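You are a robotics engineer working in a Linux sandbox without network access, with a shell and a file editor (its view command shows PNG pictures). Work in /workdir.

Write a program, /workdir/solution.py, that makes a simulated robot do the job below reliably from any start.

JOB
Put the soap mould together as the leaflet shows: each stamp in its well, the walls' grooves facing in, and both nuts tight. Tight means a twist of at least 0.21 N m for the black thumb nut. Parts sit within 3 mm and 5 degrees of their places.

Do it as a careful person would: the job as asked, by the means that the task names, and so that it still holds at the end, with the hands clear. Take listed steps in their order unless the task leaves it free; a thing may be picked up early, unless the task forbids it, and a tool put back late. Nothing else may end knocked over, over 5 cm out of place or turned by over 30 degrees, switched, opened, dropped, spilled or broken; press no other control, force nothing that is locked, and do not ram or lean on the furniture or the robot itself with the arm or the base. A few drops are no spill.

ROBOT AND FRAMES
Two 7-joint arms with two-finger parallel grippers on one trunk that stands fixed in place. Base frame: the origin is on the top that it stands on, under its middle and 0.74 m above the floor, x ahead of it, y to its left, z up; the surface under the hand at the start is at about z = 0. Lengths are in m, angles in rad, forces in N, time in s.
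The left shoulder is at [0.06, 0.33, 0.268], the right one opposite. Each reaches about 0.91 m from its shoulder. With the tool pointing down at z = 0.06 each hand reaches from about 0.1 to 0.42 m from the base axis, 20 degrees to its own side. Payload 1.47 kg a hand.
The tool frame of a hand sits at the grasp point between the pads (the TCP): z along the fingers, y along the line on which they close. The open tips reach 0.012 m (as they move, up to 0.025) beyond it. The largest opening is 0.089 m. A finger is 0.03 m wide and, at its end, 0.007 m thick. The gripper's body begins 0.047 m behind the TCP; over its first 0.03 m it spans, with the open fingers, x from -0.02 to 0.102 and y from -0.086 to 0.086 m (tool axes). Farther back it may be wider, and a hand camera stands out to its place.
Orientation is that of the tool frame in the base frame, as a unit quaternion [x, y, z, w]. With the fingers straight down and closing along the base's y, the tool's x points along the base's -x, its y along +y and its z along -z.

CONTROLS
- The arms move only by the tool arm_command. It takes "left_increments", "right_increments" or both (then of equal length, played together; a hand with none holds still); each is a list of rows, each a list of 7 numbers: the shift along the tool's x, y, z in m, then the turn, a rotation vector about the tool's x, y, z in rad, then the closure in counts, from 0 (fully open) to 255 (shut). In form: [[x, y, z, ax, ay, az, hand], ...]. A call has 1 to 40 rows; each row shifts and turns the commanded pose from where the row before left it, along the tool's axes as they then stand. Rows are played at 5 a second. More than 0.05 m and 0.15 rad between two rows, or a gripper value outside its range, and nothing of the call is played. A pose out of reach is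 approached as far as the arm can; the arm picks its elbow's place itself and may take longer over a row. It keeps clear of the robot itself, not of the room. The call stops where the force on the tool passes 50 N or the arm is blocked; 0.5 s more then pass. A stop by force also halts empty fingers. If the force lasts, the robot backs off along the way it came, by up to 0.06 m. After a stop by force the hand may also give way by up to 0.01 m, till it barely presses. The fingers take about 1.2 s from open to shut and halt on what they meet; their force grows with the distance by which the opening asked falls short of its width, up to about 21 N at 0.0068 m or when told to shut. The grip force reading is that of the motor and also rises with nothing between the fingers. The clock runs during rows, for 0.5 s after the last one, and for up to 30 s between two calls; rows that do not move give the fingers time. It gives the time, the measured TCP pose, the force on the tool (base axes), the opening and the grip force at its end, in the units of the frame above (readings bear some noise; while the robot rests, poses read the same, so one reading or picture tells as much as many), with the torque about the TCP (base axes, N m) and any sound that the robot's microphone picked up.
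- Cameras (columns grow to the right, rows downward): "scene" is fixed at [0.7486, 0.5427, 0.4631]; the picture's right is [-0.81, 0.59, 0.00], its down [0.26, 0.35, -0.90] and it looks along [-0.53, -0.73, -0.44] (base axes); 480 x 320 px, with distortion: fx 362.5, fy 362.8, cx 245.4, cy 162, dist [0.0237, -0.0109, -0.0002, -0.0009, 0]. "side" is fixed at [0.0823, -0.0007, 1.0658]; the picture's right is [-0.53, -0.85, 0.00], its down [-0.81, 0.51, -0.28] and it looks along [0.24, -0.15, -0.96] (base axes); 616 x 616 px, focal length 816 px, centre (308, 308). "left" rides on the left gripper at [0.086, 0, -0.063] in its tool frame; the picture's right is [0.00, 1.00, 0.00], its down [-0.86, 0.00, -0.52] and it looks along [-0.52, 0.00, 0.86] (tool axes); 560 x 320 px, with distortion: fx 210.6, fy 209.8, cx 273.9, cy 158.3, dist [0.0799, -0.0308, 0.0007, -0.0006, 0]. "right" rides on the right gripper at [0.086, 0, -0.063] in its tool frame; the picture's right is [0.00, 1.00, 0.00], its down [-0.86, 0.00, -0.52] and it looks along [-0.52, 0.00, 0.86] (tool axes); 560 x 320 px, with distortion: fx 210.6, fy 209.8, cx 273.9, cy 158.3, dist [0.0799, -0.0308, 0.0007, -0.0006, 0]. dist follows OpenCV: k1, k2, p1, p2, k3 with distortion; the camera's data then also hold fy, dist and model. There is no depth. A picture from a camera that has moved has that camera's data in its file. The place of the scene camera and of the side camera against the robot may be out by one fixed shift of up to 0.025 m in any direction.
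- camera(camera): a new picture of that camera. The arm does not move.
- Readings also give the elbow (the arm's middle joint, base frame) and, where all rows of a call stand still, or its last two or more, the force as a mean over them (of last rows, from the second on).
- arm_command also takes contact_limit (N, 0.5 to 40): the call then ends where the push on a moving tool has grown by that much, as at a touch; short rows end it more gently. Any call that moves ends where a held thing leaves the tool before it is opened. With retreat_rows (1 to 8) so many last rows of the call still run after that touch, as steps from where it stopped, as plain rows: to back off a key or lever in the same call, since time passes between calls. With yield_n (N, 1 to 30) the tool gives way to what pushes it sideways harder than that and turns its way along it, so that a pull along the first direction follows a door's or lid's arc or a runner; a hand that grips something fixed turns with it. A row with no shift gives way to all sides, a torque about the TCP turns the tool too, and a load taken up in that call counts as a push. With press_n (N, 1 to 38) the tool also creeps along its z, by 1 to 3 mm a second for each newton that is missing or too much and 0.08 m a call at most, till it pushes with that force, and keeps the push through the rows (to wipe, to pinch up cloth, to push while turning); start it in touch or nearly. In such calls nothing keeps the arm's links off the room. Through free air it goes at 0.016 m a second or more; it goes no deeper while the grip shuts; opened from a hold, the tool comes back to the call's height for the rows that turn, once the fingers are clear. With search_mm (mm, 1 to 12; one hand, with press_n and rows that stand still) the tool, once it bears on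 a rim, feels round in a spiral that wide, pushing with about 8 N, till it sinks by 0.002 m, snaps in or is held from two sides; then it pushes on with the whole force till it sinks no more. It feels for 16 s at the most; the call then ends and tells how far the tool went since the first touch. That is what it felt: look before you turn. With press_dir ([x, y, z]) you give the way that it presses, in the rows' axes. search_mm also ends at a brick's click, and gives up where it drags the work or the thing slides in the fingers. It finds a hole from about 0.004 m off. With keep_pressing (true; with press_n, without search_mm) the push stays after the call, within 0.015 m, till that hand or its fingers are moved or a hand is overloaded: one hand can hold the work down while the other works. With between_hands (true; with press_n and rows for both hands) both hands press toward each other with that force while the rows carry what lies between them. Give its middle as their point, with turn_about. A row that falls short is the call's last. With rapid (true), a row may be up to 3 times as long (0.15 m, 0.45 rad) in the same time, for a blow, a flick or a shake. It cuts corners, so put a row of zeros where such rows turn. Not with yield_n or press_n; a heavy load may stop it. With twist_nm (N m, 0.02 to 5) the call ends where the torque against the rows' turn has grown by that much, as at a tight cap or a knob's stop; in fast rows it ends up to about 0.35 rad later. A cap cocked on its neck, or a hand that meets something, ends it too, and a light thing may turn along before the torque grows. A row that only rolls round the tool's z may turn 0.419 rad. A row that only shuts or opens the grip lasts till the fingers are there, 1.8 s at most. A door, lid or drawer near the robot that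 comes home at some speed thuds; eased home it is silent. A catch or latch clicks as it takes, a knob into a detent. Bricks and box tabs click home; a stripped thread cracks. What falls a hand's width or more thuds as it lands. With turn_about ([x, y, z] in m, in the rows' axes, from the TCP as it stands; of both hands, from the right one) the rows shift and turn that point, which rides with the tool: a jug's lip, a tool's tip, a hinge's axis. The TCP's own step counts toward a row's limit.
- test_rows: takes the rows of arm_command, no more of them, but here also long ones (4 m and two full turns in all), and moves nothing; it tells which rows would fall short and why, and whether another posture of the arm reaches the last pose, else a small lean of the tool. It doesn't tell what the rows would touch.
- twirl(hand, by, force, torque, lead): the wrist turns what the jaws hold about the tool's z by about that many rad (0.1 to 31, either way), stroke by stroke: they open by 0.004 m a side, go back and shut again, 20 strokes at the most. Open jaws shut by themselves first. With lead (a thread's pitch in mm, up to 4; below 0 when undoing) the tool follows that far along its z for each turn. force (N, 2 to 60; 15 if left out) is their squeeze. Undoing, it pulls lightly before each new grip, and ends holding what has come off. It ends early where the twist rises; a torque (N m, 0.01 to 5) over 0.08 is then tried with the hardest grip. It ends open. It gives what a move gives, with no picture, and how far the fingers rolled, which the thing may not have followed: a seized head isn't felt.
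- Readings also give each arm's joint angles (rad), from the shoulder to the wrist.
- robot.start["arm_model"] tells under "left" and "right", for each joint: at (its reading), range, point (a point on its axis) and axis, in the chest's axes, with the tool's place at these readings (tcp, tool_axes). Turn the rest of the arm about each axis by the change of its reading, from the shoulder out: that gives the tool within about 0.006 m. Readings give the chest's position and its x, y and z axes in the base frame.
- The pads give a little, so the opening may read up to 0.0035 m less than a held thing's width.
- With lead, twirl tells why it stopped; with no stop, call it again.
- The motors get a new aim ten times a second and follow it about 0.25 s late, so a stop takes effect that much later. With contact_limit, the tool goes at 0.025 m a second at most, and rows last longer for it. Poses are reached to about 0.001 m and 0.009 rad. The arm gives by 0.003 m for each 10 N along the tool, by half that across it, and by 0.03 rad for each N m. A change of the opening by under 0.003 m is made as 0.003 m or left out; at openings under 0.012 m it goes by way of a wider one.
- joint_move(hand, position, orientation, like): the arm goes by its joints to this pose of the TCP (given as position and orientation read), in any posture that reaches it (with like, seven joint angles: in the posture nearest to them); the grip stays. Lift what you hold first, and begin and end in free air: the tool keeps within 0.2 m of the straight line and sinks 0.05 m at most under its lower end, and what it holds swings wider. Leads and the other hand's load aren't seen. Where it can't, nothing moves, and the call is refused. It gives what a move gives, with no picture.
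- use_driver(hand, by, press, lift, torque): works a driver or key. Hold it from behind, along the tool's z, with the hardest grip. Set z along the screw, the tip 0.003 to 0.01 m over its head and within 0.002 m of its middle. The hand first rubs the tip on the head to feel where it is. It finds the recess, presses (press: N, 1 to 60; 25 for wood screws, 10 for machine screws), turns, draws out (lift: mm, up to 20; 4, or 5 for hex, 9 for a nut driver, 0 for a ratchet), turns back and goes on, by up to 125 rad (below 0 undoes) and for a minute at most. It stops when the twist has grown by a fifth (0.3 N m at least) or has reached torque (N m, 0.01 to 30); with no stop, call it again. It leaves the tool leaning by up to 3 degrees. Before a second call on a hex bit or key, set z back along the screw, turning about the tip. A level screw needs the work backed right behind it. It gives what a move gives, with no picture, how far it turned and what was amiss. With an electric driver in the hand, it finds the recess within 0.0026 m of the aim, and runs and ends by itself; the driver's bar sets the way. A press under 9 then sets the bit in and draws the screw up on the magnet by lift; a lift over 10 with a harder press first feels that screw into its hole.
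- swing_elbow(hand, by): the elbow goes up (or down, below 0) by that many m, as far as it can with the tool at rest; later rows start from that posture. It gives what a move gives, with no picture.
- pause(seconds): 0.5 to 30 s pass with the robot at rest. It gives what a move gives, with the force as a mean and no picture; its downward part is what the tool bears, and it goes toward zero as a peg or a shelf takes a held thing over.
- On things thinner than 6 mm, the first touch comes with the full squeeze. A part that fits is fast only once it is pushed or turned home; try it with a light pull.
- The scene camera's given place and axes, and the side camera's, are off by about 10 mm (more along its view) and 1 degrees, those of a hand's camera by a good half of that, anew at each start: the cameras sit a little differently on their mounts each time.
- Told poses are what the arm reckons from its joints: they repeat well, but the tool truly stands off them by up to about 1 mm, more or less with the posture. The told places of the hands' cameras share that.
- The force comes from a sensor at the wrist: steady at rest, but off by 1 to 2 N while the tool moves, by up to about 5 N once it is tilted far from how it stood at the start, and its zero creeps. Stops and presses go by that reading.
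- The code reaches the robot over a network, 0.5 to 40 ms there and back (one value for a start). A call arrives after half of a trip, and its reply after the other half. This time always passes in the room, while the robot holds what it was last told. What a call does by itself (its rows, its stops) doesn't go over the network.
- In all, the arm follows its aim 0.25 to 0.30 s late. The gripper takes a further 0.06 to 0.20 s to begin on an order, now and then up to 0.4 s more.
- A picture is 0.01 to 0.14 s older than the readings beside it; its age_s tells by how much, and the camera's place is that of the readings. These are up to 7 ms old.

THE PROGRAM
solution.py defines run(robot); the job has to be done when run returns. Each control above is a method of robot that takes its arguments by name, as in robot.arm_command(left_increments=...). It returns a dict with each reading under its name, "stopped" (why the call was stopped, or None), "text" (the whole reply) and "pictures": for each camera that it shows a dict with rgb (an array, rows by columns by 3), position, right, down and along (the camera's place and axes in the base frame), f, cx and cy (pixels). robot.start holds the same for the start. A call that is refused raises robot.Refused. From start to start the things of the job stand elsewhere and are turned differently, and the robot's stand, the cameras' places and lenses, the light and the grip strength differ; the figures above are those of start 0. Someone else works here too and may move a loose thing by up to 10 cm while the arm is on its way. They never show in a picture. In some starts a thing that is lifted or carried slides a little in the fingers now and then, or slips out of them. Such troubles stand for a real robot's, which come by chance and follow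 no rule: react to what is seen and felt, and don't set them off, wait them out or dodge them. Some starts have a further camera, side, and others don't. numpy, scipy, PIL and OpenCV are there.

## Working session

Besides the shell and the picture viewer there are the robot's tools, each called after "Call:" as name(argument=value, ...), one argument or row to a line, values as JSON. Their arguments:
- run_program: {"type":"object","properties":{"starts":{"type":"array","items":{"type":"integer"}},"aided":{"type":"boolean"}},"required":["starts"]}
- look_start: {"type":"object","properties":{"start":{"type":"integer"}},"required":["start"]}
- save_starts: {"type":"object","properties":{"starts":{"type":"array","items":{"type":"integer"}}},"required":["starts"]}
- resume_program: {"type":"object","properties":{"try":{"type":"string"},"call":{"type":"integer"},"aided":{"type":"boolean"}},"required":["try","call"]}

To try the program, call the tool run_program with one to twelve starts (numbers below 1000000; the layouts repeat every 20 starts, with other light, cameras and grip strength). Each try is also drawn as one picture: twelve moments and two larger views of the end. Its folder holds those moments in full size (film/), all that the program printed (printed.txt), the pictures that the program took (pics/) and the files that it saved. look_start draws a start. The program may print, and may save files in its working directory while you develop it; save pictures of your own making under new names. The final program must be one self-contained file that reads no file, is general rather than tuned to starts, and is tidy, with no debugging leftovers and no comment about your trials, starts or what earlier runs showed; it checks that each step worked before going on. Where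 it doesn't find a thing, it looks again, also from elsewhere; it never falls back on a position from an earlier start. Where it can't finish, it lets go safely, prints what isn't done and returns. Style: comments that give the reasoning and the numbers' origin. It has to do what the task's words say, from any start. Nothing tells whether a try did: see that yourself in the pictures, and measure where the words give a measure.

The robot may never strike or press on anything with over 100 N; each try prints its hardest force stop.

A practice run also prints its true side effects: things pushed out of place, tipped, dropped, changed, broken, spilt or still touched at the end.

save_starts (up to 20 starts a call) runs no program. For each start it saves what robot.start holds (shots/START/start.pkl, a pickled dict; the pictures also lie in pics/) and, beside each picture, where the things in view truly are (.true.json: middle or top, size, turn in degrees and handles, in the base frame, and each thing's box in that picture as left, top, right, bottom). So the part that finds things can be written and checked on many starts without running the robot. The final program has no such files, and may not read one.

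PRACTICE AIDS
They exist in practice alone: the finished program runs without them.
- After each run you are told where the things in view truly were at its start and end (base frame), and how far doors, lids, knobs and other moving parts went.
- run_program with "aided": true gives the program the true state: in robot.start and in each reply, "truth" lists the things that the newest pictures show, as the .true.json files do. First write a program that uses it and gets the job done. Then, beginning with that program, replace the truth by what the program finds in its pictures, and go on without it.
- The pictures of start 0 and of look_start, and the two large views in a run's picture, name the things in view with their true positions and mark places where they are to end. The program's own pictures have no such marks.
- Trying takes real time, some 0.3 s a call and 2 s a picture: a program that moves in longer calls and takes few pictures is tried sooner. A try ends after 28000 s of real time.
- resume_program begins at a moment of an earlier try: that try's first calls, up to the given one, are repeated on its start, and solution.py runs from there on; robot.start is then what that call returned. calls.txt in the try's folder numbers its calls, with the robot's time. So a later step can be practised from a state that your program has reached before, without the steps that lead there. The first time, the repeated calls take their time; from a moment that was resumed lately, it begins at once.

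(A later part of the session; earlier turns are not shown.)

```bash
cd /workdir && cat src/60_job*
```

```text
# --------------------------------------------------------------------------------------
# Keeping track of the table
# --------------------------------------------------------------------------------------

class Bench:
    """What stands where, and how the hands get about and look at it."""

    def __init__(self, robot):
        self.hands = [Hand(robot, "left"), Hand(robot, "right")]
        self.bases = {}         # the base's pose as each hand has it; the arms disagree by up to 2 mm
        self.loose = []         # things that are yet to be fitted
        self.seated = []        # things in the mould, in the base's frame
        self.overview = []      # the latest pictures of the whole table
        self.parked = set()
        # Until the leaflet is found, the hands keep off the far side of the table.
        self.leaflet = [Box.between([540, 800], [-500, 500], [0, 280])]
        self.columns = [Box(shift(*hand.shoulder[:2], 0.16) @ turn(EZ, yaw), [0.058, 0.058, 0.16])
                        for hand in self.hands for yaw in (0, np.pi / 4)]

    def tall_things(self, reach=0.0):
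        """What is in the way even at a safe height. Beside the table there may be furniture, so the
        hands go no farther out than they have to for a part that lies at y = 'reach'."""
        bounds = [Box(shift(0.3, side * (max(0.555, side * reach + 0.095) + 0.5), 0.3), [0.6, 0.5, 0.6])
                  for side in (-1, 1)]
        return self.leaflet + self.columns + bounds

    def fitted(self, hand):
        return moved([box for thing in self.seated for box in thing.boxes()], self.bases[hand])

    def mould(self, hand, slab=True):
        return moved(BASE.boxes if slab else BASE.screens, self.bases[hand]) + self.fitted(hand)

    def clutter(self, but=None):
        return [box for thing in self.loose if thing is not but for box in thing.boxes()]

    def nearer_hand(self, point):
        return min(self.hands, key=lambda hand: hand.radius(point))

    def park(self, hand, obstacles=()):
        if hand not in self.parked:
            hand.travel(pointing_down([0.27, 0.44 * hand.side, 0.36], 0),
                        self.tall_things(hand.aim[1, 3]) + list(obstacles))
            self.parked.add(hand)

    def go(self, hand, pose, like=None):
        """Takes a hand to a pose, with the other one out of the way."""
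        for other in self.hands:
            if other is not hand:
                self.park(other)
        self.parked.discard(hand)
        hand.travel(pose, self.tall_things(max(pose[1, 3], hand.aim[1, 3], key=abs)), like)

    def viewpoints(self, hand, point, yaw, lean, distance, aside):
        """Poses that show a point and that the hand can take, the nearest to the wished way first."""
        obstacles = self.tall_things(point[1])
        changes = itertools.product((0, -25, 25, -50, 50), (0, -10, 10, -20, 20, 30), (0, 50), (0, 40, 80), (0, 40))
        for swing, tip, farther, ahead, inwards in sorted(changes, key=lambda change: np.abs(change) @ [2, 2, 1, 1, 1]):
            pose = hand.over(shift(ahead * MM, -hand.side * inwards * MM)
                             @ looking(point, yaw + swing * DEG, lean + tip * DEG, distance + farther * MM) @ shift(y=aside))
            right, down, along = apply(inv(pose @ CAMERA_IN_TOOL), point)
            if (abs(right) < 0.6 * along and -0.45 * along < down < 0.25 * along    # lower down are the fingers
                    and clearance(moved(hand.boxes(), pose), obstacles) > 0.015 and hand.posture(pose) is not None):
                yield pose

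    def view(self, hand, point, yaw, lean, distance, aside=0.0):
        """A picture of a point, as a list of one or none."""
        if hand.closure and not hand.load:
            hand.rise()
            hand.open_to(WIDE)
        for pose in itertools.islice(self.viewpoints(hand, point, yaw, lean, distance, aside), 5):
            try:
                self.go(hand, pose)
            except Slip:
                raise
            except Mishap as mishap:
                print(f"Looking from elsewhere: {mishap}.")
                dev("no view", mishap)  # dev
            else:
                hand.move(pose, settle=1)
                return [hand.look()]
        return []

    def inspect(self, hand, point, distance=0.22):
        """Two pictures of a place from different sides, which together tell its depth."""
        first = self.view(hand, point, hand.bearing(point) + hand.side * 28 * DEG, 10 * DEG, distance)
        yaw = yaw_of(first[0].tool) if first else hand.bearing(point)
        return first + self.view(hand, point, yaw - hand.side * 56 * DEG, 10 * DEG, distance)

    def survey(self, hands, vary=0):
        """Pictures of each hand's half of the table; 'vary' gives other viewpoints."""
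        stations = ((0.42, 0.42, 0, 31), (0.24, 0.42, 0, 10), (0.30, 0.34, 90, 15), (0.44, 0.22, 0, 31),
                    (0.24, 0.20, 0, 10), (0.30, 0.18, -90, 15), (0.36, 0.0, 0, 25))
        return [view for hand in hands for x, y, yaw, lean in stations
                for view in self.view(hand, np.array([x - 0.03 * vary, hand.side * (y - 0.04 * vary), 0]),
                                      hand.side * (yaw - 35 * vary) * DEG, lean * DEG, 0.31 - 0.03 * vary)]

    def get_bearings(self):
        """Finds the base, calibrates both cameras on it, and finds the leaflet and the parts."""
        for hand in sorted(self.hands, key=lambda hand: -abs(hand.pose[1, 3])):
            self.park(hand)
        for vary in range(3):
            self.overview = self.survey(self.hands, vary)
            base = find_base(self.overview)
            dev("rough base", base.pose, base.support)  # dev
            if base and base.support > PLAUSIBLE:
                self.bases = {}
                self.overview += [view for hand in self.hands[::-1] for view in self.calibrate(hand, base.pose)]
                if len(self.bases) == 2:
                    break
        else:
            raise Impasse("the base was not found")
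        leaflet = find_leaflet(self.overview)
        if leaflet is not None:
            self.leaflet = moved(LEAFLET.boxes, leaflet)
        dev("leaflet", leaflet)  # dev
        self.take_stock(Search(self.overview), KINDS)

    def calibrate(self, hand, base):
        """Views from all round tell the camera's offset from the base's place; two of them are off
        to the side, which shows how the camera is turned."""
        stations = ((-120, 0, 0), (-50, 20, 0.04), (10, 0, 0), (60, 20, -0.04), (100, 0, 0))
        views = [view for yaw, lean, aside in stations for view in
                 self.view(hand, np.r_[base[:2, 3], BASE_TOP], hand.side * yaw * DEG, lean * DEG, 0.23, aside)]
        hand.mount = np.eye(4)
        found = calibrate(hand, views, base) if len(views) > 2 else None
        dev("calibration", found and found.support)  # dev
        if found and found.support > SURE:
            # Both ends of the base are alike; its x shall point to the robot's right.
            self.bases[hand] = levelled(found.pose, BASE_TOP) @ turn(EZ, np.pi * (base[1, 0] > 0))
            dev("base", hand.name, self.bases[hand], found.support, "mount", hand.mount)  # dev
        return views

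    def sight_base(self, views):
        """The base's pose in pictures. If it is not where it was, it is looked for and None is given."""
        hand, known = views[0].hand, self.bases[views[0].hand]
        screens = self.fitted(hand) + [box for view in views for box in moved(hand.held(), view.tool)]
        # The base's bevel gives a second edge close by, so short searches from several starts are safer than a long one.
        fits = [fit(views, BASE, known @ shift(x * MM, y * MM), [2 * MM, 2 * MM, 0.1 * MM, 0.02 * DEG, 0.02 * DEG, 0.5 * DEG],
                    (2.5, 2, 1.5), screens) for x in (0, -2.5, 2.5) for y in (0, -2.5, 2.5)]
        found = max(fits, key=lambda found: found.support + 0.04 * (found is fits[0]))
        dev("  base", inv(known) @ found.pose, found.support, found.count, fits[0].support)  # dev
        if found.support > 0.5:
            if distance(known, found.pose, 0.15) > 1.5 * MM:
                self.shift_base(hand, found.pose)
            return levelled(found.pose, BASE_TOP)
        for vary in range(3):
            views = self.survey([hand], vary - 1) if vary else views + self.inspect(hand, known[:3, 3], 0.3)
            rough = find_base(views)
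            found = rough and fit(views, BASE, levelled(rough.pose, BASE_TOP), LEVEL)
            dev("  base anew", found and found.pose, found and found.support)  # dev
            if found and found.support > PLAUSIBLE:
                self.shift_base(hand, found.pose @ turn(EZ, np.pi * (found.pose[:3, 0] @ known[:3, 0] < 0)))
                return None
        raise Mishap("the base is not to be seen")

    def shift_base(self, hand, pose):
        change = levelled(pose, BASE_TOP) @ inv(self.bases[hand])
        self.bases = {other: change @ base for other, base in self.bases.items()}

    def take_stock(self, search, kinds):
        """Adds what is missing of these kinds to the loose things."""
        for kind in kinds:
            missing = len(kind.seats) - sum(thing.kind is kind for thing in self.loose + self.seated)
            if missing > 0:
                found = search.find(kind, missing, self.mould(search.views[0].hand) + self.leaflet + self.clutter())
                self.loose += found
                dev("found", kind.name, missing, *[x for thing in found for x in (thing.pose, thing.quality)])  # dev

    def refresh(self, views, point):
        """Checks the things around a point against new pictures, and looks for those that are gone."""
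        gone = []
        for thing in self.loose:
            if np.linalg.norm((thing.place - point)[:2]) < 0.09 + thing.kind.length / 2:
                seen = examine(views, thing.kind, thing.pose, [3 * MM] * 3 + [4 * DEG] * 3,
                               self.mould(views[0].hand) + self.clutter(thing), (4, 3, 2, 1.5))
                if seen.quality < SURE: dev("  refresh", thing.kind.name, seen.pose, seen.quality, seen.count)  # dev
                if seen.quality > PLAUSIBLE:
                    thing.pose, thing.quality = seen.pose, seen.quality
                elif seen.count > 15 or np.allclose(thing.place, point):
                    gone.append(thing)
        self.loose = [thing for thing in self.loose if thing not in gone]
        if gone:
            # Things get moved by up to 0.1 m.
            half = 0.14 + max(thing.kind.length for thing in gone) / 2
            self.take_stock(Search(views, np.repeat(point[:2], 2) + [-half, half, -half, half]),
                            [kind for kind in KINDS if any(thing.kind is kind for thing in gone)])

    def measure(self, thing, views, afresh=False):
        """Fits a thing closely. Lying level explains its edges as well as a tilt unless it is truly tilted."""
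        kind, others = thing.kind, self.mould(views[0].hand) + self.clutter(thing)
        best = examine(views, kind, thing.pose, [3 * MM] * 3 + [5 * DEG] * 3, others, (4, 3, 2, 1.5, 1.5))
        free = best  # dev
        if afresh and kind.round:
            best = max(best, Search(views).tumbled(kind, best.place, others), key=lambda seen: seen.quality)
        up = best.pose[2, :3]
        axis = np.sign(up) * (np.arange(3) == (2 if kind.round else abs(up).argmax()))
        level = best.pose @ turn(unit(np.cross(axis, up)), np.arccos(min(axis @ up, 1)))
        spread = np.r_[np.where(axis, 0.1, 3) * MM, np.where(axis, 3, 0.01) * DEG]
        flat = [examine(views, kind, shift(z=height - level[2, 3]) @ level, spread, others, (4, 3, 2, 1.5, 1.5))
                for height in FLOORS + kind.below_middle(level) if abs(height - level[2, 3]) < 9 * MM]
        best = max(flat + [best], key=lambda seen: seen.quality + 0.04 * (seen in flat))
        dev("  measure", kind.name, free.pose, free.quality, "->", best.pose, best.quality)  # dev
        thing.pose, thing.quality = best.pose, best.quality
        if kind.round:
            thing.pose = disc_pose(thing.place, thing.pose[:3, 2])

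    def locate(self, kind):
        """A loose thing of a kind, freshly seen, with the pictures of it."""
        for vary in range(4):
            if vary:
                self.overview = self.survey(self.hands, vary - 1)
                self.take_stock(Search(self.overview), KINDS)
            for _ in range(4):
                things = [thing for thing in self.loose if thing.kind is kind]
                if not things:
                    break
                point = min(things, key=lambda thing: (thing.failures, thing.place[0])).place.copy()
                views = self.inspect(self.nearer_hand(point), point)
                if views:
                    self.refresh(views, point)
                things = [thing for thing in self.loose
                          if thing.kind is kind and np.linalg.norm(thing.place - point) < 0.02]
                if views and things:
                    self.measure(things[0], views, afresh=True)
                    if things[0].quality > PLAUSIBLE:
                        return things[0], views
                self.loose = [thing for thing in self.loose if thing not in things]
        raise Impasse(f"a {kind.name} is nowhere to be seen")


# --------------------------------------------------------------------------------------
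# The job
# --------------------------------------------------------------------------------------

ATTEMPTS = 8                # for each part, counting those that only turn it or put it within reach
TWIST, PITCH = 0.3, 1.25    # N m, well over the 0.21 asked for; mm, as an M8 thread has
CIRCLES = np.array([0.9, 1.4, 1.9, 2.4, 1.4]) * MM
STROKE = 1.6                # rad; strokes this short keep the camera and the elbow to one side


class Job(Bench):
    def __init__(self, robot):
        super().__init__(robot)
        self.robot = robot
        self.barred = []        # tool poses that turned out to be blocked

    def free_seats(self, kind):
        return [seat for seat in kind.seats if not any(thing.pose is seat for thing in self.seated)]

    def source(self, thing, hand):
        floor = thing.place[2] - thing.kind.below_middle(thing.pose) + 0.7 * MM
        obstacles = self.tall_things(thing.place[1]) + self.mould(hand) + self.clutter(thing)
        return Site(thing.kind, [thing.pose], obstacles, floor, np.array([9, 6, 3.5]) * MM, self.barred)

    def target(self, kind, hand):
        # A nut is let go on the tip of its stud; a stamp may drop the last millimetre into its well.
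        poses = [raised(self.bases[hand] @ seat, kind.entry * (kind is NUT)) for seat in self.free_seats(kind)]
        return Site(kind, poses, self.tall_things() + self.mould(hand, slab=False), BASE_TOP - 0.3 * MM, [4 * MM],
                    self.barred, steepest=(52 if kind is NUT else 38) * DEG)

    def spare_sites(self, kind, hand, avoid):
< truncated lines 264-321 >
... tool)
        self.loose.remove(thing)
        if not hand.move(raised(hand.aim, 0.03), pace=0.01, contact_limit=8):
            self.loose.append(thing)
            self.let_go(hand, hold.opening)
            raise Mishap(f"the {kind.name} is caught")
        hand.rise()

    def close_on(self, hand, kind, grip, tool):
        """Shuts the fingers on a part for which 'tool' is the grip's pose, and notes how it is held."""
        opening = hand.opening
        hand.open_to(0)
        dev("  shut", hand.opening, hand.force, hand.torque)  # dev
        if not max(grip.width - 3.5 * MM, grip.width / 2) < hand.opening < grip.width + 2 * MM:
            hand.open_to(opening)
            hand.move(hand.aim @ shift(z=-0.03), pace=0.01)
            raise Mishap(f"the fingers did not get the {kind.name}")
        # The pads centre and square the part; along them it is where the tool truly stood.
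        off = six_of(inv(tool) @ hand.pose) * [1, 0, 1, 0, 1, 0]
        hand.load = Load(kind, grip, inv(grip.tool @ step(off)))

    def seat(self, hand):
        """Puts the load into a free seat and lets go of it there; gives that seat."""
        load, kind = hand.load, hand.load.kind
        for attempt in range(4):
            hold = self.target(kind, hand).hold(hand, load.grip)
            if not hold:
                break
            local = inv(self.bases[hand]) @ hold.tool @ inv(load.grip.tool)
            views = self.inspect(hand, self.bases[hand][:3, 3], 0.26) if attempt else []
            self.go(hand, hand.over(self.bases[hand] @ local @ inv(load.pose)), hold.joints)
            hand.move(hand.aim, settle=1)
            views.append(hand.look())
            load.follow(views[-1])
            base = self.sight_base(views)
            if base is not None and self.insert(hand, base @ local):
                self.let_go(hand, hold.opening)
                return min(kind.seats, key=lambda seat: np.linalg.norm((seat - local)[:3, 3]))
            hand.move(raised(hand.aim, 0.02), pace=0.005)
        raise Mishap(f"the {kind.name} did not go into its seat")

    def insert(self, hand, pose):
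        """Feels the load down to a pose; tells whether it may be let go there.

        The guides leave 0.6 mm a side, less than the arm's steps, so where the part catches it is
        rubbed round in small circles. From about 3 N at its end, a plate swings in the fingers.
        """
        load, kind = hand.load, hand.load.kind
        entry = 0 if kind is NUT else kind.entry
        hand.move(raised(pose, entry + 0.01) @ inv(load.pose), pace=0.02, settle=2)
        free = hand.force
        if load.follow(hand.look()):
            hand.move(raised(pose, entry + 0.01) @ inv(load.pose), settle=2)
        tool, level, blocked, rounds = pose @ inv(load.pose), np.inf, False, 0
        for _ in range(12):
            if not blocked:
                hand.move(raised(tool, -6 * MM), MM, contact_limit=1.5 if level == np.inf else 2)
                dev("  feed", hand.pose[:3, 3] - tool[:3, 3], hand.force - free, hand.torque, bool(hand.reply["stopped"]))  # dev
                height = (hand.pose - tool)[2, 3]
                # Only a stamp can catch in the last 8 mm; other parts that stop there have sunk in the fingers.
                if height < (2.5 if kind in STAMPS else 8) * MM:
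                    return True
                rounds, level = rounds * (height > level - 3 * MM), height
            if rounds == len(CIRCLES) or (rounds % 2 or level < entry - 5 * MM) and not kind.round and load.follow(hand.look()):
                break
            # Eight rows make a circle. The later rounds also turn the part to and fro by about the arm's step.
            middle, radius = raised(tool, level - 1.8 * MM), CIRCLES[rounds]
            hand.play([shift(radius * np.cos(k * np.pi / 4), radius * np.sin(k * np.pi / 4), max(0, 0.8 - k / 10) * MM)
                       @ turned_about(middle, pose[:3, 3], bool(rounds) * 0.4 * DEG * np.sin(k * np.pi / 8))
                       for k in range(1, 17)] + [middle] * 3)
            rounds += 1
            dev("  rubbed", radius, hand.pose[:3, 3] - tool[:3, 3], hand.force - free, hand.torque)  # dev
            # A side force that is more than friction comes from the guides and points to their middle.
            aside = (hand.force - free) * [1, 1, 0]
            if np.linalg.norm(aside) > 2:
                pose, tool, middle = (shift(*unit(aside) * min(np.linalg.norm(aside) / 4, 1.5) * MM) @ some
                                      for some in (pose, tool, middle))
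                hand.move(middle, settle=2)
                dev("  aside", hand.pose[:3, 3] - tool[:3, 3], hand.force - free, hand.torque)  # dev
            blocked = (hand.force - free)[2] > 1.5
        # Whether a stamp is on the rim or has sunk in the fingers and is home shows once it is let go.
        return kind in STAMPS and level < entry + 4 * MM

    def let_go(self, hand, opening):
        hand.open_to(opening)
        hand.move(shift(*0.03 * way_out(hand.aim)) @ hand.aim, pace=0.01)

    def put_down(self, hold):
        """Sets the load down by touch, on the table or on felt."""
        hand, load = hold.hand, hold.hand.load
        tool = hold.tool @ inv(hold.grip.tool) @ inv(load.pose)
        self.go(hand, hand.over(tool), hold.joints)
        hand.move(raised(tool, 0.012), pace=0.005, settle=2, contact_limit=2.5)
        hand.move(raised(tool, -FELT - 8 * MM), pace=1.5 * MM, contact_limit=2.5)
        self.loose.append(Thing(load.kind, hand.pose @ load.pose))
        self.let_go(hand, hold.opening)

    def unload(self, hand):
        """Frees a hand of a part that it could not fit."""
        for site in self.spare_sites(hand.load.kind, hand, None):
            hold = site.hold(hand, hand.load.grip)
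            if hold:
                return self.put_down(hold)
        raise Impasse(f"there is no place to put the {hand.load.kind.name} down")

    def hand_over(self, take, leave, tool, pose):
        """Passes the load to the other hand, whose 'tool' pose on the part is given."""
        giver, taker, kind = take.hand, leave.hand, take.hand.load.kind
        self.go(giver, pose @ inv(giver.load.pose))
        taker.open_to(leave.grip.width + 0.02)
        self.parked.discard(taker)
        part = giver.pose @ giver.load.pose
        taker.travel(part @ tool @ shift(z=-0.07), self.tall_things() + moved(giver.boxes(), giver.pose))
        views = []
        for back in (0.07, 0.035):
            taker.move(part @ tool @ shift(z=-back), settle=2)
            views.append(taker.look())
            seen = fit(views, kind.shape, part, [3 * MM] * 3 + [2 * DEG] * 3, (10, 7, 5, 3, 2, 1.5),
                       moved(gripper_boxes(giver.opening), giver.pose))
            dev("  offered", inv(giver.pose @ giver.load.pose) @ seen.pose, seen.support, seen.count)  # dev
            if seen.support > DOUBTFUL:
                part = seen.pose
        if not taker.move(part @ tool, pace=0.004, settle=2, contact_limit=4):
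            dev("  taker stopped", taker.reply["text"])  # dev
            taker.move(taker.aim @ shift(z=-0.07))
            raise Mishap(f"the hands could not pass the {kind.name}")
        self.close_on(taker, kind, leave.grip, part @ tool)
        giver.open_to(take.opening)
        giver.move(giver.aim @ shift(z=-0.07), pace=0.015)
        self.park(giver, moved(taker.boxes(), taker.pose))

    def stroke_starts(self, seat, left, opening):
        """The holds from which a hand can twirl a nut that is 'left' above its seat."""
        for hand, yaw in itertools.product(self.hands, np.arange(0, 360, 15) * DEG):
            # The tips go 11 mm down the nut's side, and so stay 6 mm above the bar.
            place = (self.bases[hand] @ seat)[:3, 3] + (left + NUT.height / 2 - 11 * MM + tip_reach(NUT.width)) * EZ
            tools = [pointing_down(place, yaw - part * STROKE) for part in (0, 0.5, 1)]
            room = min(clearance(moved(gripper_boxes(opening), tool), self.tall_things()) for tool in tools)
            postures = [hand.posture(tool) for tool in tools if room > 0.005]
            if postures and all(joints is not None for joints in postures) and postures[0][6] < postures[2][6]:
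                cost = abs(postures[1][6]) + 0.05 / room + 6 * abs(postures[1][2]) + (hand in self.parked)
                yield Hold(hand, None, tools[0], opening, cost, postures[0])

    def tighten(self, seat, left):
        """Runs a nut down the thread that is left; gives the hand that did it and whether the twist was reached."""
        opening = NUT.width + 0.014
        hold = min(self.stroke_starts(seat, left, opening), key=lambda hold: hold.cost, default=None)
        if not hold:
            raise Impasse("no hand can turn a nut on its stud")
        hand, start = hold.hand, hold.tool
        hand.rise()
        hand.open_to(opening)
        self.go(hand, hand.over(start), hold.joints)
        if not hand.move(start, pace=0.005, settle=1, contact_limit=4):
            return hand, False
        # 8 mm of thread take 40 rad; half as much again allows for a late bite.
        rolled, tight = 0.0, False
        for _ in range(int(60 / STROKE)):
            hand.move(raised(start, -min(left, rolled * PITCH * MM / (2 * np.pi))))
            reply = hand.twirl(by=STROKE, lead=PITCH, torque=TWIST)
            rolled += reply.get("fingers rolled", 0)
            if reply["stopped"]:
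                tight = "torque asked for" in reply["stopped"]
                break
        dev("  twirl", rolled, hand.pose[:3, 3] - start[:3, 3], hand.force, hand.joints, reply["stopped"])  # dev
        self.let_go(hand, opening)
        return hand, tight

    def sits(self, thing, hand, seat, above=0.0):
        """Whether a thing was seen in a seat, or up to so far above it, within the 3 mm and 5 degrees allowed."""
        offs = [inv(self.bases[hand] @ seat) @ thing.pose @ alike for alike in thing.kind.alike]
        return thing.quality > DOUBTFUL and any(
            np.linalg.norm(off[:3, 3] - np.clip(off[2, 3], 0, above) * EZ) < 2.8 * MM
            and min(off[2, 2], 1 if thing.kind.round else off[0, 0]) > np.cos(4.5 * DEG) for off in offs)

    def check(self, hand, kind, seat):
        """Looks from three sides at a part that was let go in a seat; gives it as it is seen."""
        pose = self.bases[hand] @ seat
        hand.move(raised(hand.aim, 0.04), settle=2)
        views = [hand.look()] + self.inspect(hand, pose[:3, 3], 0.19)
        seen = examine(views, kind, pose, [3 * MM] * 3 + [4 * DEG] * 3, self.mould(hand, slab=False), (4, 3, 2, 1.5))
        dev("  check", kind.name, inv(pose) @ seen.pose, seen.quality, seen.count)  # dev
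        return seen

    def fetch(self, thing, views):
        """Takes a thing; gives the hand that holds it fit for its seat, or None if it was only moved."""
        kind = thing.kind
        near = views[0].hand
        hands = sorted(self.hands, key=lambda hand: hand is not near)
        grips, source, target = grips_of(kind), self.source(thing, near), self.target(kind, near)
        way = direct_way(hands[:1], grips, source, target) or direct_way(hands[1:], grips, source, target)
        if way:
            take, leave = way
            dev("direct", kind.name, take.hand.name, take.grip.tool, take.opening, take.cost, take.joints, leave.cost)  # dev
            self.pick(thing, take, views)
            return take.hand
        if kind is NUT or thing.pose[2, 2] > 0.7 or (kind.round and thing.tilt > 45 * DEG):
            for site in self.spare_sites(kind, near, thing):
                way = direct_way(hands[:1], grips, source, site)
                if way:
                    dev("spare", kind.name, way[0].grip.tool, way[0].tool, way[1].tool)  # dev
                    self.pick(thing, way[0], views)
                    self.put_down(way[1])
                    return None
        way = handover_way(hands, grips, source, target)
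        if not way:
            raise Mishap(f"there is no way to take the {kind.name} where it lies")
        take, leave, tool, pose = way
        dev("handover", kind.name, take.hand.name, take.grip.tool, tool, pose)  # dev
        self.pick(thing, take, views)
        self.hand_over(take, leave, tool, pose)
        return leave.hand

    def fit_part(self, kind):
        """One attempt at bringing a part of a kind into the mould."""
        for hand in self.hands:
            if hand.load:
                self.unload(hand)
        thing, views = self.locate(kind)
        thing.failures += 1
        hand, left = views[0].hand, NUT.entry * (kind is NUT)
        # An earlier attempt may have left it in place after all, or part of the way down its thread.
        seat = next((seat for seat in self.free_seats(kind) if self.sits(thing, hand, seat, left)), None)
        if seat is None:
            hand = self.fetch(thing, views)
            if not hand:
                return
            seat = self.seat(hand)
        else:
            self.loose.remove(thing)
            left = np.clip(thing.place[2] - BASE_TOP - seat[2, 3], 0, left)
        hand, tight = self.tighten(seat, left) if kind is NUT else (hand, True)
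        seen = self.check(hand, kind, seat)
        if not (tight and self.sits(seen, hand, seat)):
            self.loose.append(seen)
            raise Mishap(f"the {kind.name} does not sit right" if tight else "the nut is not tight")
        self.seated.append(Thing(kind, seat))

    def assemble(self):
        self.get_bearings()
        for kind in KINDS:
            for _ in range(ATTEMPTS * len(kind.seats)):
                try:
                    if self.free_seats(kind):
                        self.fit_part(kind)
                except (Mishap, self.robot.Refused) as mishap:
                    print(f"Trying again: {mishap}.")
                    dev("MISHAP", mishap, getattr(mishap, "pose", ""))  # dev
                    if isinstance(mishap, Slip):
                        self.loose.append(Thing(kind, shift(*mishap.pose[:2, 3], 0.02), quality=0))
            if self.free_seats(kind):
                raise Impasse(f"a {kind.name} could not be fitted")

    def withdraw(self):
        for hand in sorted(self.hands, key=lambda hand: not hand.load):
            try:
                if hand.load:
                    self.unload(hand)
                self.park(hand)
            except (Mishap, Impasse, self.robot.Refused) as trouble:
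                print(f"The {hand.name} hand stays where it is: {trouble}.")


def run(robot):
    robot = recorder(robot)  # dev
    job = Job(robot)
    try:
        job.assemble()
    except (Mishap, Impasse, robot.Refused) as trouble:
        missing = [f"{len(job.free_seats(kind))} x {kind.name}" for kind in KINDS if job.free_seats(kind)]
        print(f"Giving up: {trouble}. Not fitted: {', '.join(missing)}.")
    else:
        print("The mould is together and both nuts are tight.")
    job.withdraw()
```

```bash
cd /workdir && sed -n 260,325p src/60_job.py
```

```text
        return Site(kind, poses, self.tall_things() + self.mould(hand, slab=False), BASE_TOP - 0.3 * MM, [4 * MM],
                    self.barred, steepest=(52 if kind is NUT else 38) * DEG)

    def spare_sites(self, kind, hand, avoid):
        """Plain, free places on the table to put a part down, the roomiest first."""
        plan = Plan(self.overview, shift(z=4 * MM), (0.1, 0.52, -0.4, 0.4), 2 * MM)
        busy = np.float32(abs(plan.edges) > 0.3) + (plan.count < 2)
        room = cv2.distanceTransform(np.uint8(cv2.blur(busy, (5, 5)) < 0.25), cv2.DIST_L2, 3) * plan.pitch
        room[[0, -1]] = room[:, [0, -1]] = 0
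        obstacles = self.tall_things() + self.mould(hand) + self.clutter(avoid)
        for _, spot in plan.peaks(np.minimum(room, 0.06 + 0.01 * room), 0 * room, 0.022, 40, 0.02):
            place = spot[:3, 3] * [1, 1, 0]
            if not 0.27 < hand.radius(place) < 0.55 or avoid and np.linalg.norm(place - avoid.place) < 0.04:
                continue
            # A disc that is let go at up to 45 degrees falls flat; at 60 it would stay on its edge.
            poses = [(turn(EZ, yaw * DEG) @ turn(EX, tilt * DEG), tilt / 8)
                     for tilt in ((0, 25, 45) if kind.round else (0, 90, 180, 270)) for yaw in range(0, 360, 45)]
            poses = [(shift(*place + (FELT + kind.below_middle(pose)) * EZ) @ pose, cost) for pose, cost in poses]
            poses = [(pose, cost) for pose, cost in poses if clearance(moved(kind.shape.boxes, pose), obstacles) > 0.02]
            if poses:
                yield Site(kind, [pose for pose, _ in poses], obstacles, FELT + MM, [8 * MM], self.barred,
                           [cost for _, cost in poses])

    def pick(self, thing, hold, views):
        """Takes a thing with a planned hold, looking again twice on the way down."""
        hand, kind, grip, tool = hold.hand, thing.kind, hold.grip, hold.tool
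        own = inv(thing.pose) @ tool
        views = [view for view in views if view.hand is hand]
        hand.rise()
        hand.open_to(hold.opening)
        self.go(hand, hand.over(tool), hold.joints)
        if not hand.reaches(tool):
            self.barred.append((hand.name, tool))
            raise Mishap(f"the {kind.name} is out of reach this way")
        way = way_out(tool)
        clear = thing.place[2] + kind.below_middle(thing.pose) - lowest(moved(finger_boxes(grip.width), tool))
        for height in (0.055, 0.012):
            if not hand.move(shift(*(clear + height) * way) @ tool, settle=2):
                self.barred.append((hand.name, tool))
                raise Mishap(f"the way to the {kind.name} is blocked")
            views.append(hand.look())
            before = thing.pose
            last = examine(views[-1:], kind, before, [1.5 * MM] * 3 + [1 * DEG] * 3,
                           self.mould(hand) + self.clutter(thing), (8, 5, 3, 2))
            dev("  last look", last.place - before[:3, 3], last.quality, last.count)  # dev
            if last.quality < DOUBTFUL or np.linalg.norm(last.place - before[:3, 3]) > 5 * MM:
                raise Mishap(f"the {kind.name} is no longer where it was")
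            self.measure(thing, views)
            # A disc's pose says nothing about its turn, and a plate may prove to be the other way round.
            tool = shift(*thing.place - before[:3, 3]) @ tool if kind.round else thing.pose @ own
            if distance(hold.tool, tool) > 6 * MM:
                raise Mishap(f"the {kind.name} lies otherwise than it seemed")
        hand.move(shift(*(clear + 4 * MM) * way) @ tool, pace=0.01)
        if not hand.move(tool, pace=0.004, settle=2, contact_limit=4):
            short = (hand.pose - tool)[:3, 3] @ way
            dev("  stopped short", short, hand.reply["stopped"])  # dev
            if short > 0.4 * clear:
                self.barred.append((hand.name, hold.tool))
                hand.move(shift(*0.03 * way) @ hand.aim)
                raise Mishap(f"the fingers did not get down beside the {kind.name}")
            hand.move(shift(*(short + MM) * way) @ tool, settle=1)
        self.close_on(hand, kind, grip, tool)
        self.loose.remove(thing)
        if not hand.move(raised(hand.aim, 0.03), pace=0.01, contact_limit=8):
            self.loose.append(thing)
            self.let_go(hand, hold.opening)
```

```bash
cd /workdir && cat src/50_hand.py src/55_grips.py
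```

```text
# --------------------------------------------------------------------------------------
# Moving a hand
# --------------------------------------------------------------------------------------

CAMERA_IN_TOOL = np.array([[0.0, -0.8563, -0.5164, 0.086],
                           [1.0, 0.0, 0.0, 0.0],
                           [0.0, -0.5164, 0.8563, -0.063],
                           [0.0, 0.0, 0.0, 1.0]])
COUNTS = [255, 225, 200, 150, 100, 50, 0]                       # closure against opening, as read
OPENINGS = [0.0, 0.0101, 0.0187, 0.0367, 0.0538, 0.0722, 0.0889]
WIDE = OPENINGS[-1]
SAFE = 0.125            # above the studs with the nuts on them, the tallest things but the leaflet
ELBOW_OUT = 0.40        # the forearm stands 0.11 out from the elbow, and furniture may be near


class Mishap(Exception):
    """A step did not work out; the part is looked for anew and the step is tried again."""


class Impasse(Exception):
    """The job cannot go on."""


class Slip(Mishap):
    def __init__(self, kind, pose):
        super().__init__(f"the {kind.name} slipped out of the fingers")
        self.kind, self.pose = kind, pose


class Load:
    """A part in the fingers, with its pose in the tool's frame."""

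    def __init__(self, kind, grip, pose):
        self.kind, self.grip, self.pose = kind, grip, pose

    def follow(self, view):
        """Corrects the pose if a picture shows that the part has slid; tells whether it has.

        One view tells little about depth. But between the pads a part can only sink and swing, and
        it is taken to have done the least that explains the picture. A disc's swing does no harm.
        """
        to_part, start = inv(self.pose), view.tool @ self.pose
        down, axis = to_part[:3, :3] @ unit(view.tool[2, :3] * [-1, 0, -1]), to_part[:3, 1]
        pads = apply(to_part, [0, 0, tip_reach(self.grip.width) - 8 * MM])
        # Besides, a plate may be gripped a little off its place, and a disc's rounded edges make it look farther off.
        slack = -2.5 * unit(apply(inv(start), view.pose[:3, 3])) if self.kind.round else 0.8 * np.cross(down, axis)
        motions = np.array([np.r_[slack * MM, 0, 0, 0], np.r_[down * MM, 0, 0, 0], np.r_[np.cross(pads, axis), axis] * DEG])

        def slid(slack, sink, swing):
            return shift(*pads) @ turn(axis, swing * DEG) @ shift(*-pads) @ step(np.dot([slack, sink], motions[:2]))

        def best(guesses, spreads):
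            fits = [fit([view], self.kind.shape, start @ slid(*guess), [0.2 * MM] * 3 + [0.1 * DEG] * 3, (4, 3, 2, 1.5),
                        motions=motions * np.array(spreads)[:, None]) for guess in itertools.product(*guesses)]
            found = max(fits, key=lambda found: found.support * min(found.count, 0.8 * fits[0].count))
            return found.support, *np.linalg.lstsq(motions.T, six_of(inv(start) @ found.pose), rcond=None)[0][1:]

        still = best([(0, 1, -1), [0], [0]], [1, 0, 0])
        sunk = best([(0, 1, -1), (2, 4, 6, 8), [0]], [1, 1.5, 0])
        swung = still if self.kind.round else best([[0], (1, -2, 4, 7), (3, -3, 6, -6, 9, -9, 12, -12)], [1, 1.5, 2])
        dev("  in hand", np.array(still), np.array(sunk), np.array(swung))  # dev
        if swung[0] > max(still[0], sunk[0]) + 0.12 and abs(swung[2]) > 2.5:
            self.pose = self.pose @ slid(0, *swung[1:])
        elif sunk[0] > still[0] + 0.1 and sunk[1] > 2:
            self.pose = self.pose @ slid(0, sunk[1], 0)
        else:
            return False
        dev("  SLID", to_part @ self.pose)  # dev
        return True


def raised(pose, height):
    return shift(z=height) @ pose


def way_out(tool):
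    """The steepest way out from between the pads."""
    return unit(EZ - tool[2, 1] * tool[:3, 1])


def line(begin, end, pace=0.03, spin=0.12):
    """The poses of the rows that lead straight from one pose to another."""
    way, roll = end[:3, 3] - begin[:3, 3], six_of(inv(begin) @ end)[3:]
    count = int(np.ceil(max(np.linalg.norm(way) / pace, np.linalg.norm(roll) / spin, 1) - 1e-6))
    return [shift(*(t * way)) @ begin @ turn(roll, t) for t in np.arange(1, count + 1) / count]


def looking(at, yaw, lean, distance):
    """The tool pose that has a point in the middle of its picture. A lean raises the camera's side."""
    pose = pointing_down([0, 0, 0], yaw) @ turn(EY, lean)
    camera = pose @ CAMERA_IN_TOOL
    return shift(*(np.asarray(at) - distance * camera[:3, 2] - camera[:3, 3])) @ pose


class Arm:
    """The joints of one arm. Left to itself, the arm swings its elbow out as the tool turns and
    does not mind the room, so long ways are gone by the joints, in postures chosen here."""

    def __init__(self, start, name):
        model = start["arm_model"][name]
        self.at, self.range, self.axes = (np.array(model[key], float) for key in ("at", "range", "axis"))
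        self.points = np.array(model["point"]) + start["chest position"]
        self.tool = shift(*np.add(model["tcp"], start["chest position"]))
        self.tool[:3, :3] = Rotation.from_matrix(np.transpose(model["tool_axes"])).as_matrix()
        self.shoulder = self.points[0]
        self.side = np.sign(self.shoulder[1])
        # Elbow and wrist keep off their stops and off the straight line, so that rows can go on from there.
        self.range += [0.12, -0.12]
        self.range[3], self.range[5, 0] = (0.25, 3.12), 0.12

    def bearing(self, point):
        return np.arctan2(*(point[:2] - self.shoulder[:2])[::-1])

    def radius(self, point):
        return np.linalg.norm(point[:2] - self.shoulder[:2])

    def outside(self, point, radius):
        """The point, moved away from the shoulder's axis if it is nearer than that."""
        return point + (point - self.shoulder) * [1, 1, 0] * max(0, radius / self.radius(point) - 1)

    def links(self, joints):
        """The joints' points and axes and the tool's pose at these angles."""
        motion, points, axes = np.eye(4), [], []
        for point, axis, angle in zip(self.points, self.axes, joints - self.at):
            points.append(motion[:3, :3] @ point + motion[:3, 3])
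            axes.append(motion[:3, :3] @ axis)
            joint = turn(axis, angle)
            joint[:3, 3] = point - joint[:3, :3] @ point
            motion = motion @ joint
        return np.array(points), np.array(axes), motion @ self.tool

    def solve(self, pose, joints):
        """Newton steps to a pose with the third joint held; gives the angles or None."""
        joints, free = np.array(joints, float), [0, 1, 3, 4, 5, 6]
        for _ in range(25):
            points, axes, tool = self.links(joints)
            error = np.r_[pose[:3, 3] - tool[:3, 3], cv2.Rodrigues(pose[:3, :3] @ tool[:3, :3].T)[0].ravel()]
            if abs(error).max() < 1e-3:
                joints = wrap(joints)
                return joints if ((self.range[:, 0] < joints) & (joints < self.range[:, 1])).all() else None
            rates = np.c_[np.cross(axes, tool[:3, 3] - points), axes][free]
            change = np.linalg.solve(rates @ rates.T + 1e-4 * np.eye(6), rates @ error)
            joints[free] += change / max(1, abs(change).max() / 0.6)
        return None

    def elbow_out(self, joints):
        return self.side * self.links(joints)[0][3, 1]

    def wrist_turn(self, pose):
        """About the last joint's angle: the way out from the shoulder against the camera's side."""
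        sideways = pose[:3, 0] + np.cross(EZ, pose[:3, 1])
        return wrap(self.bearing(pose[:3, 3]) - np.arctan2(sideways[1], sideways[0]))

    def posture(self, pose, like=None):
        """The angles for a pose, with the elbow as in 'like' or as upright as may be; else None."""
        bearing = self.bearing(pose[:3, 3] - 0.2 * pose[:3, 2])
        guesses = [[bearing, -0.2, swivel, 2.0, 0, 1.3, self.wrist_turn(pose)]
                   for swivel in (0, 0.35, -0.35, 0.7, -0.7, 1.05, -1.05)]
        for guess in guesses if like is None else [like] + guesses:
            joints = self.solve(pose, guess)
            # Inwards the camera's pole stands between the arms.
            if joints is not None and 0.16 < self.elbow_out(joints) < ELBOW_OUT:
                return joints
        return None

    def route(self, begin, end, boxes, obstacles, splits=3):
        """Postures that lead from one to another, going straight in the joints, or None."""
        way = [begin + t * (end - begin) for t in np.linspace(0, 1, 13)]
        tools = [self.links(joints)[2] for joints in way]
        swept = [moved(boxes, tool) for tool in tools]
        # Nowhere on the way may things be much worse than they are at its ends.
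        margins = np.array([(lowest(some) - SAFE + 0.01, clearance(some, obstacles) - 0.015,
                             ELBOW_OUT + 0.015 - self.elbow_out(joints)) for some, joints in zip(swept, way)])
        if (margins >= np.minimum(0, np.minimum(margins[0], margins[-1]) - 2 * MM)).all():
            return [end]
        for lift in (0.03, 0.09) if splits else ():
            middle = tools[6].copy()
            middle[:3, 3] = self.outside((tools[0][:3, 3] + tools[-1][:3, 3]) / 2, 0.27) + lift * EZ
            between = self.posture(middle)
            first = between is not None and self.route(begin, between, boxes, obstacles, splits - 1)
            second = first and self.route(between, end, boxes, obstacles, splits - 1)
            if second:
                return first + second
        return None


class Hand(Arm):
    """An arm at work. Rows count from the commanded pose, so that is tracked as 'aim'."""

    def __init__(self, robot, name):
        super().__init__(robot.start, name)
        self.robot, self.name = robot, name
        self.closure = 0
        self.mount = np.eye(4)      # where the camera truly sits, against where it is told to
        self.load = None
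        self.note(robot.start)
        self.aim = self.pose.copy()

    def note(self, reply):
        self.reply = reply
        self.pose = shift(*reply[self.name + "_position"])
        self.pose[:3, :3] = Rotation.from_quat(reply[self.name + "_orientation"]).as_matrix()
        self.joints = np.array(reply[self.name + "_joint angles"])
        self.opening = reply[self.name + "_opening"]
        self.force = np.array(reply.get(self.name + "_mean force", reply[self.name + "_ft_force"]))
        self.torque = np.array(reply[self.name + "_wrist_torque"])  # dev
        return reply

    def check_load(self):
        if self.load and self.opening < 0.4 * self.load.grip.width:
            load, self.load = self.load, None
            raise Slip(load.kind, self.pose @ load.pose)

    def held(self):
        return moved(self.load.kind.shape.boxes, self.load.pose) if self.load else []

    def boxes(self):
        return gripper_boxes(self.opening) + self.held()

    def over(self, tool):
        """The pose above this one at which the hand and its load are at a safe height."""
        return raised(tool, max(0, SAFE - lowest(moved(self.boxes(), tool))))

    def rows(self, poses):
        steps = [[*map(float, six_of(inv(a) @ b)), self.closure] for a, b in zip([self.aim] + poses, poses)]
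        return {self.name + "_increments": steps}

    def play(self, poses, **options):
        """Runs through the poses; tells whether it got to the end."""
        poses = [pose for begin, end in zip([self.aim] + poses, poses) for pose in line(begin, end)]
        for first in range(0, len(poses), 40):
            part = poses[first:first + 40]
            reply = self.note(self.robot.arm_command(**self.rows(part), **options))
            done = not reply["stopped"] and "hand out of reach" not in reply["text"]
            if "row's line" in (reply["stopped"] or ""):
                passed = [self.aim] + [pose for begin, end in zip([self.aim] + part, part)
                                       for pose in line(begin, end, 0.2 * MM)]
                self.aim = min(passed, key=lambda pose: np.linalg.norm(pose[:3, 3] - self.pose[:3, 3]))
            else:
                self.aim = part[-1] if done else self.pose.copy()
            self.check_load()
            if not done:
                return False
        return True

    def move(self, target, pace=0.03, settle=0, **options):
        """Goes straight. The arm needs two rows at rest to settle for a picture."""
        return self.play(line(self.aim, target, pace) + [target] * settle, **options)

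    def reaches(self, target):
        return "every row is in reach" in self.robot.test_rows(**self.rows(line(self.aim, target)))["text"]

    def rise(self):
        if lowest(moved(self.boxes(), self.aim)) < SAFE - 5 * MM:
            self.move(self.over(self.aim))

    def travel(self, target, obstacles, like=None):
        """Goes to a pose by way of a safe height."""
        self.rise()
        end = self.posture(target, like)
        route = end is not None and self.route(self.joints, end, self.boxes(), obstacles)
        if not route:
            raise Mishap(f"the {self.name} hand has no way to {target[:3, 3].round(2)}")
        for joints in route:
            pose = target if joints is end else self.links(joints)[2]
            try:
                reply = self.note(self.robot.joint_move(
                    hand=self.name, position=pose[:3, 3].tolist(), like=joints.tolist(),
                    orientation=Rotation.from_matrix(pose[:3, :3]).as_quat().tolist()))
            except self.robot.Refused as refusal:
                raise Mishap(f"the {self.name} hand may not go to {pose[:3, 3].round(2)}: {refusal}")
            self.aim = self.pose.copy() if reply["stopped"] else pose
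            self.check_load()
            if reply["stopped"]:
                raise Mishap(f"the {self.name} hand was stopped: {reply['stopped']}")

    def open_to(self, width):
        self.load = None
        self.closure = int(round(np.interp(width, OPENINGS, COUNTS)))
        self.play([self.aim])

    def twirl(self, **options):
        reply = self.note(self.robot.twirl(hand=self.name, **options))
        self.aim, self.closure = self.pose.copy(), int(np.interp(self.opening, OPENINGS, COUNTS))
        return reply

    def look(self):
        return View(self.robot.camera(camera=self.name)["pictures"][self.name], self)


# --------------------------------------------------------------------------------------
# Choosing grips
# --------------------------------------------------------------------------------------

class Grip:
    """A way to hold a part: the tool's pose in the part's frame and the width between the pads."""

    def __init__(self, tips, width, cost, straight):
        self.tool, self.width, self.cost, self.straight = tips @ shift(z=-tip_reach(width)), width, cost, straight


@cache
def grips_of(kind):
    """Every grip that is worth a try. Leaning about the closing line takes the wrist away from the
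    shoulder for parts close to it; grips off the middle dodge neighbours."""
    grips, down = [], turn(EX, np.pi)
    if kind.round:
        # A stamp stands 9.5 mm out of its well, and the tips have to stay above the base.
        depths = np.array([13, 9, 6] if kind is NUT else [8, 6, 4.5]) * MM
        for face in [np.eye(4)] if kind is NUT else [np.eye(4), down]:
            for lean in np.array([0, 12, -12, 24, -24, 36, -36, 50, -50, 70, -70, 90]) * DEG:
                for rank, depth in enumerate(depths):
                    past = (depth - kind.height / 2) * np.cos(lean) + (6 * MM if abs(lean) > 60 * DEG else 0)
                    # Sideways, the low corner of a leaning finger comes nearer to the middle.
                    for aside in {0, 8 * MM * np.sign(lean)}:
                        grips.append(Grip(face @ down @ turn(EY, lean) @ shift(aside, 0, past), kind.width,
                                          rank ** 2 + abs(lean) + 40 * abs(aside), lean == 0))
        return grips
    end = kind.length / 2 - 10 * MM
    offsets = [x for x in np.array([0, 14, 27, 40, 55]) * MM if x < end - 5 * MM] + [end] * (kind is not BAR)
    for quarter in range(4):
        width, height = (kind.height, kind.width) if quarter % 2 else (kind.width, kind.height)
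        for rank, depth in enumerate(min(18 * MM, height - 1.2 * MM) * np.array([1, 0.72])):
            for offset in {side * x for x in offsets for side in (-1, 1)}:
                for lean in np.array([0, 10, -10, 20, -20, 30, -30]) * DEG:
                    for yaw in (0, np.pi):
                        tips = (turn(EX, quarter * np.pi / 2) @ shift(offset, 0, height / 2 - depth)
                                @ turn(EZ, yaw) @ down @ turn(EY, lean))
                        grips.append(Grip(tips, width, 1.5 * rank + (offset / 0.03) ** 2 + abs(lean), lean == 0))
    return grips


class Hold:
    """A hand at a part: the tool's pose, the arm's posture, how wide the fingers open there, and a cost."""

    def __init__(self, hand, grip, tool, opening, cost, joints=None):
        self.hand, self.grip, self.tool, self.opening, self.cost, self.joints = hand, grip, tool, opening, cost, joints


class Site:
    """Where a part is to be taken or left: the poses it may have there and what stands around.

    'gaps' are the gaps between pad and part to try for the open fingers, the widest first.
    """

    def __init__(self, kind, poses, obstacles, floor, gaps, barred=(), costs=None, steepest=42 * DEG):
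        self.kind, self.floor, self.gaps, self.barred, self.steepest = kind, floor, gaps, barred, steepest
        self.poses = np.array([pose @ alike for pose in poses for alike in kind.alike])
        self.costs = np.repeat(costs or [0] * len(poses), len(kind.alike))
        place = poses[0][:3, 3]
        self.obstacles = [box for box in obstacles
                          if np.linalg.norm((box.pose[:3, 3] - place)[:2]) < np.linalg.norm(box.half) + 0.3]

    def tools(self, grip):
        """The tool's poses for a grip that come from above, with the cost of their slant."""
        tools = self.poses @ grip.tool
        tilts, slopes = np.arccos(np.clip(-tools[:, 2, 2], -1, 1)), np.arcsin(abs(tools[:, 2, 1]).clip(0, 1))
        good = (tilts < self.steepest) & (slopes < (9 if self.kind.round else 32) * DEG)
        return list(zip(tools[good], (self.costs + (tilts / (20 * DEG)) ** 2 + (slopes / (6 * DEG)) ** 2 * self.kind.round)[good]))

    def least(self, grip):
        return min((cost for _, cost in self.tools(grip)), default=np.inf)

    def hold(self, hand, grip, limit=np.inf):
        """The cheapest hold with a grip that is free and in reach, or None."""
        holds = []
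        for tool, cost in self.tools(grip):
            if cost > limit or lowest(moved(finger_boxes(grip.width), tool)) < self.floor or any(
                    name == hand.name and distance(bad, tool) < 8 * MM
                    for name, bad in self.barred):
                continue
            cost += (hand.wrist_turn(tool) / 2.4) ** 4
            # Things that are not looked for, as the bin, are up to 0.07 high.
            cost += (max(0, 0.075 - lowest([CAMERA_BOX.moved(tool)])) / 0.02) ** 2
            for gap in self.gaps:
                opening = max(grip.width + 2 * gap, 0.0135)   # narrower openings are reached by way of a wider one
                room = clearance(moved(gripper_boxes(opening), tool), self.obstacles)
                if room > 1.2 * MM:
                    holds.append(Hold(hand, grip, tool, opening, cost + (5 * MM / min(room, gap + MM, 0.012)) ** 2))
                if room > gap:
                    break
        for hold in sorted((hold for hold in holds if hold.cost < limit), key=lambda hold: hold.cost):
            hold.joints = hand.posture(hold.tool)
            above = raised(hold.tool, SAFE + self.kind.height - lowest(moved(finger_boxes(grip.width), hold.tool)) - 0.018)
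            if hold.joints is not None and hand.posture(above, hold.joints) is not None:
                hold.cost += 6 * abs(hold.joints[2]) + (max(0, hold.joints[3] - 2.95) / 0.12) ** 2
                return hold
        return None


def direct_way(hands, grips, source, target):
    """The cheapest pair of holds that takes a part from one site to another in one grip, or None."""
    best, limit = None, np.inf
    for least, grip in sorted(((grip.cost + source.least(grip) + target.least(grip), grip) for grip in grips),
                              key=lambda pair: pair[0]):
        for hand in hands:
            if least + 1 >= limit:
                return best
            take = source.hold(hand, grip, limit - grip.cost)
            leave = take and target.hold(hand, grip, limit - grip.cost - take.cost)
            if leave and grip.cost + take.cost + leave.cost < limit:
                best, limit = (take, leave), grip.cost + take.cost + leave.cost
    return best


def best_holds(hand, grips, site, most):
    holds = []
    for grip in sorted(grips, key=lambda grip: grip.cost + site.least(grip)):
        if len(holds) < most and np.isfinite(site.least(grip)):
            holds += filter(None, [site.hold(hand, grip)])
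    return holds


def meeting(first, second):
    """A pose for a part, midway between the arms, at which each hand can have its tool pose on it."""
    (_, left), (_, right) = sorted((first, second), key=lambda pair: -pair[0].side)
    across = unit(right[:3, 2] - left[:3, 2])
    upright = np.eye(4)
    upright[:3, :3] = Rotation.align_vectors([EY], [across])[0].as_matrix()
    poses = [shift(0.36, 0, 0.23) @ turn(EY, angle * DEG) @ upright for angle in range(0, 360, 15)]
    # The hands should come from above and have their cameras turned away from the arms.
    for pose in sorted(poses, key=lambda pose: (pose @ (left + right))[2, 2] - 0.2 * (pose @ (left + right))[0, 0])[:8]:
        if all(hand.posture(pose @ tool @ shift(z=back)) is not None for hand, tool in (first, second) for back in (0, -0.07)):
            return pose
    return None


def handover_way(hands, grips, source, target):
    """For a part that lies on its side or upside down: a hold to take it, a grip for the other hand
    from the side that is to be up, and the part's pose as it changes hands. None if there is none."""
    kind, options = source.kind, []
    for giver, taker in (hands, hands[::-1]):
        leaves = best_holds(taker, [grip for grip in grips if grip.straight], target, 10)
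        for take in best_holds(giver, [grip for grip in grips if grip.straight or kind.round], source, 60) if leaves else ():
            giving = moved(gripper_boxes(take.opening), take.grip.tool)
            for leave in leaves:
                for alike in kind.alike:
                    tool = alike @ leave.grip.tool
                    room = clearance(giving, moved(gripper_boxes(leave.grip.width + 0.02), tool))
                    if room > 2 * MM:
                        cost = take.cost + 0.1 * take.grip.cost + leave.cost + leave.grip.cost + (0.02 / room) ** 2
                        options.append((cost, take, leave, tool))
    for _, take, leave, tool in sorted(options, key=lambda option: option[0])[:40]:
        pose = meeting((take.hand, take.grip.tool), (leave.hand, tool))
        if pose is not None:
            return take, leave, tool, pose
    return None
```

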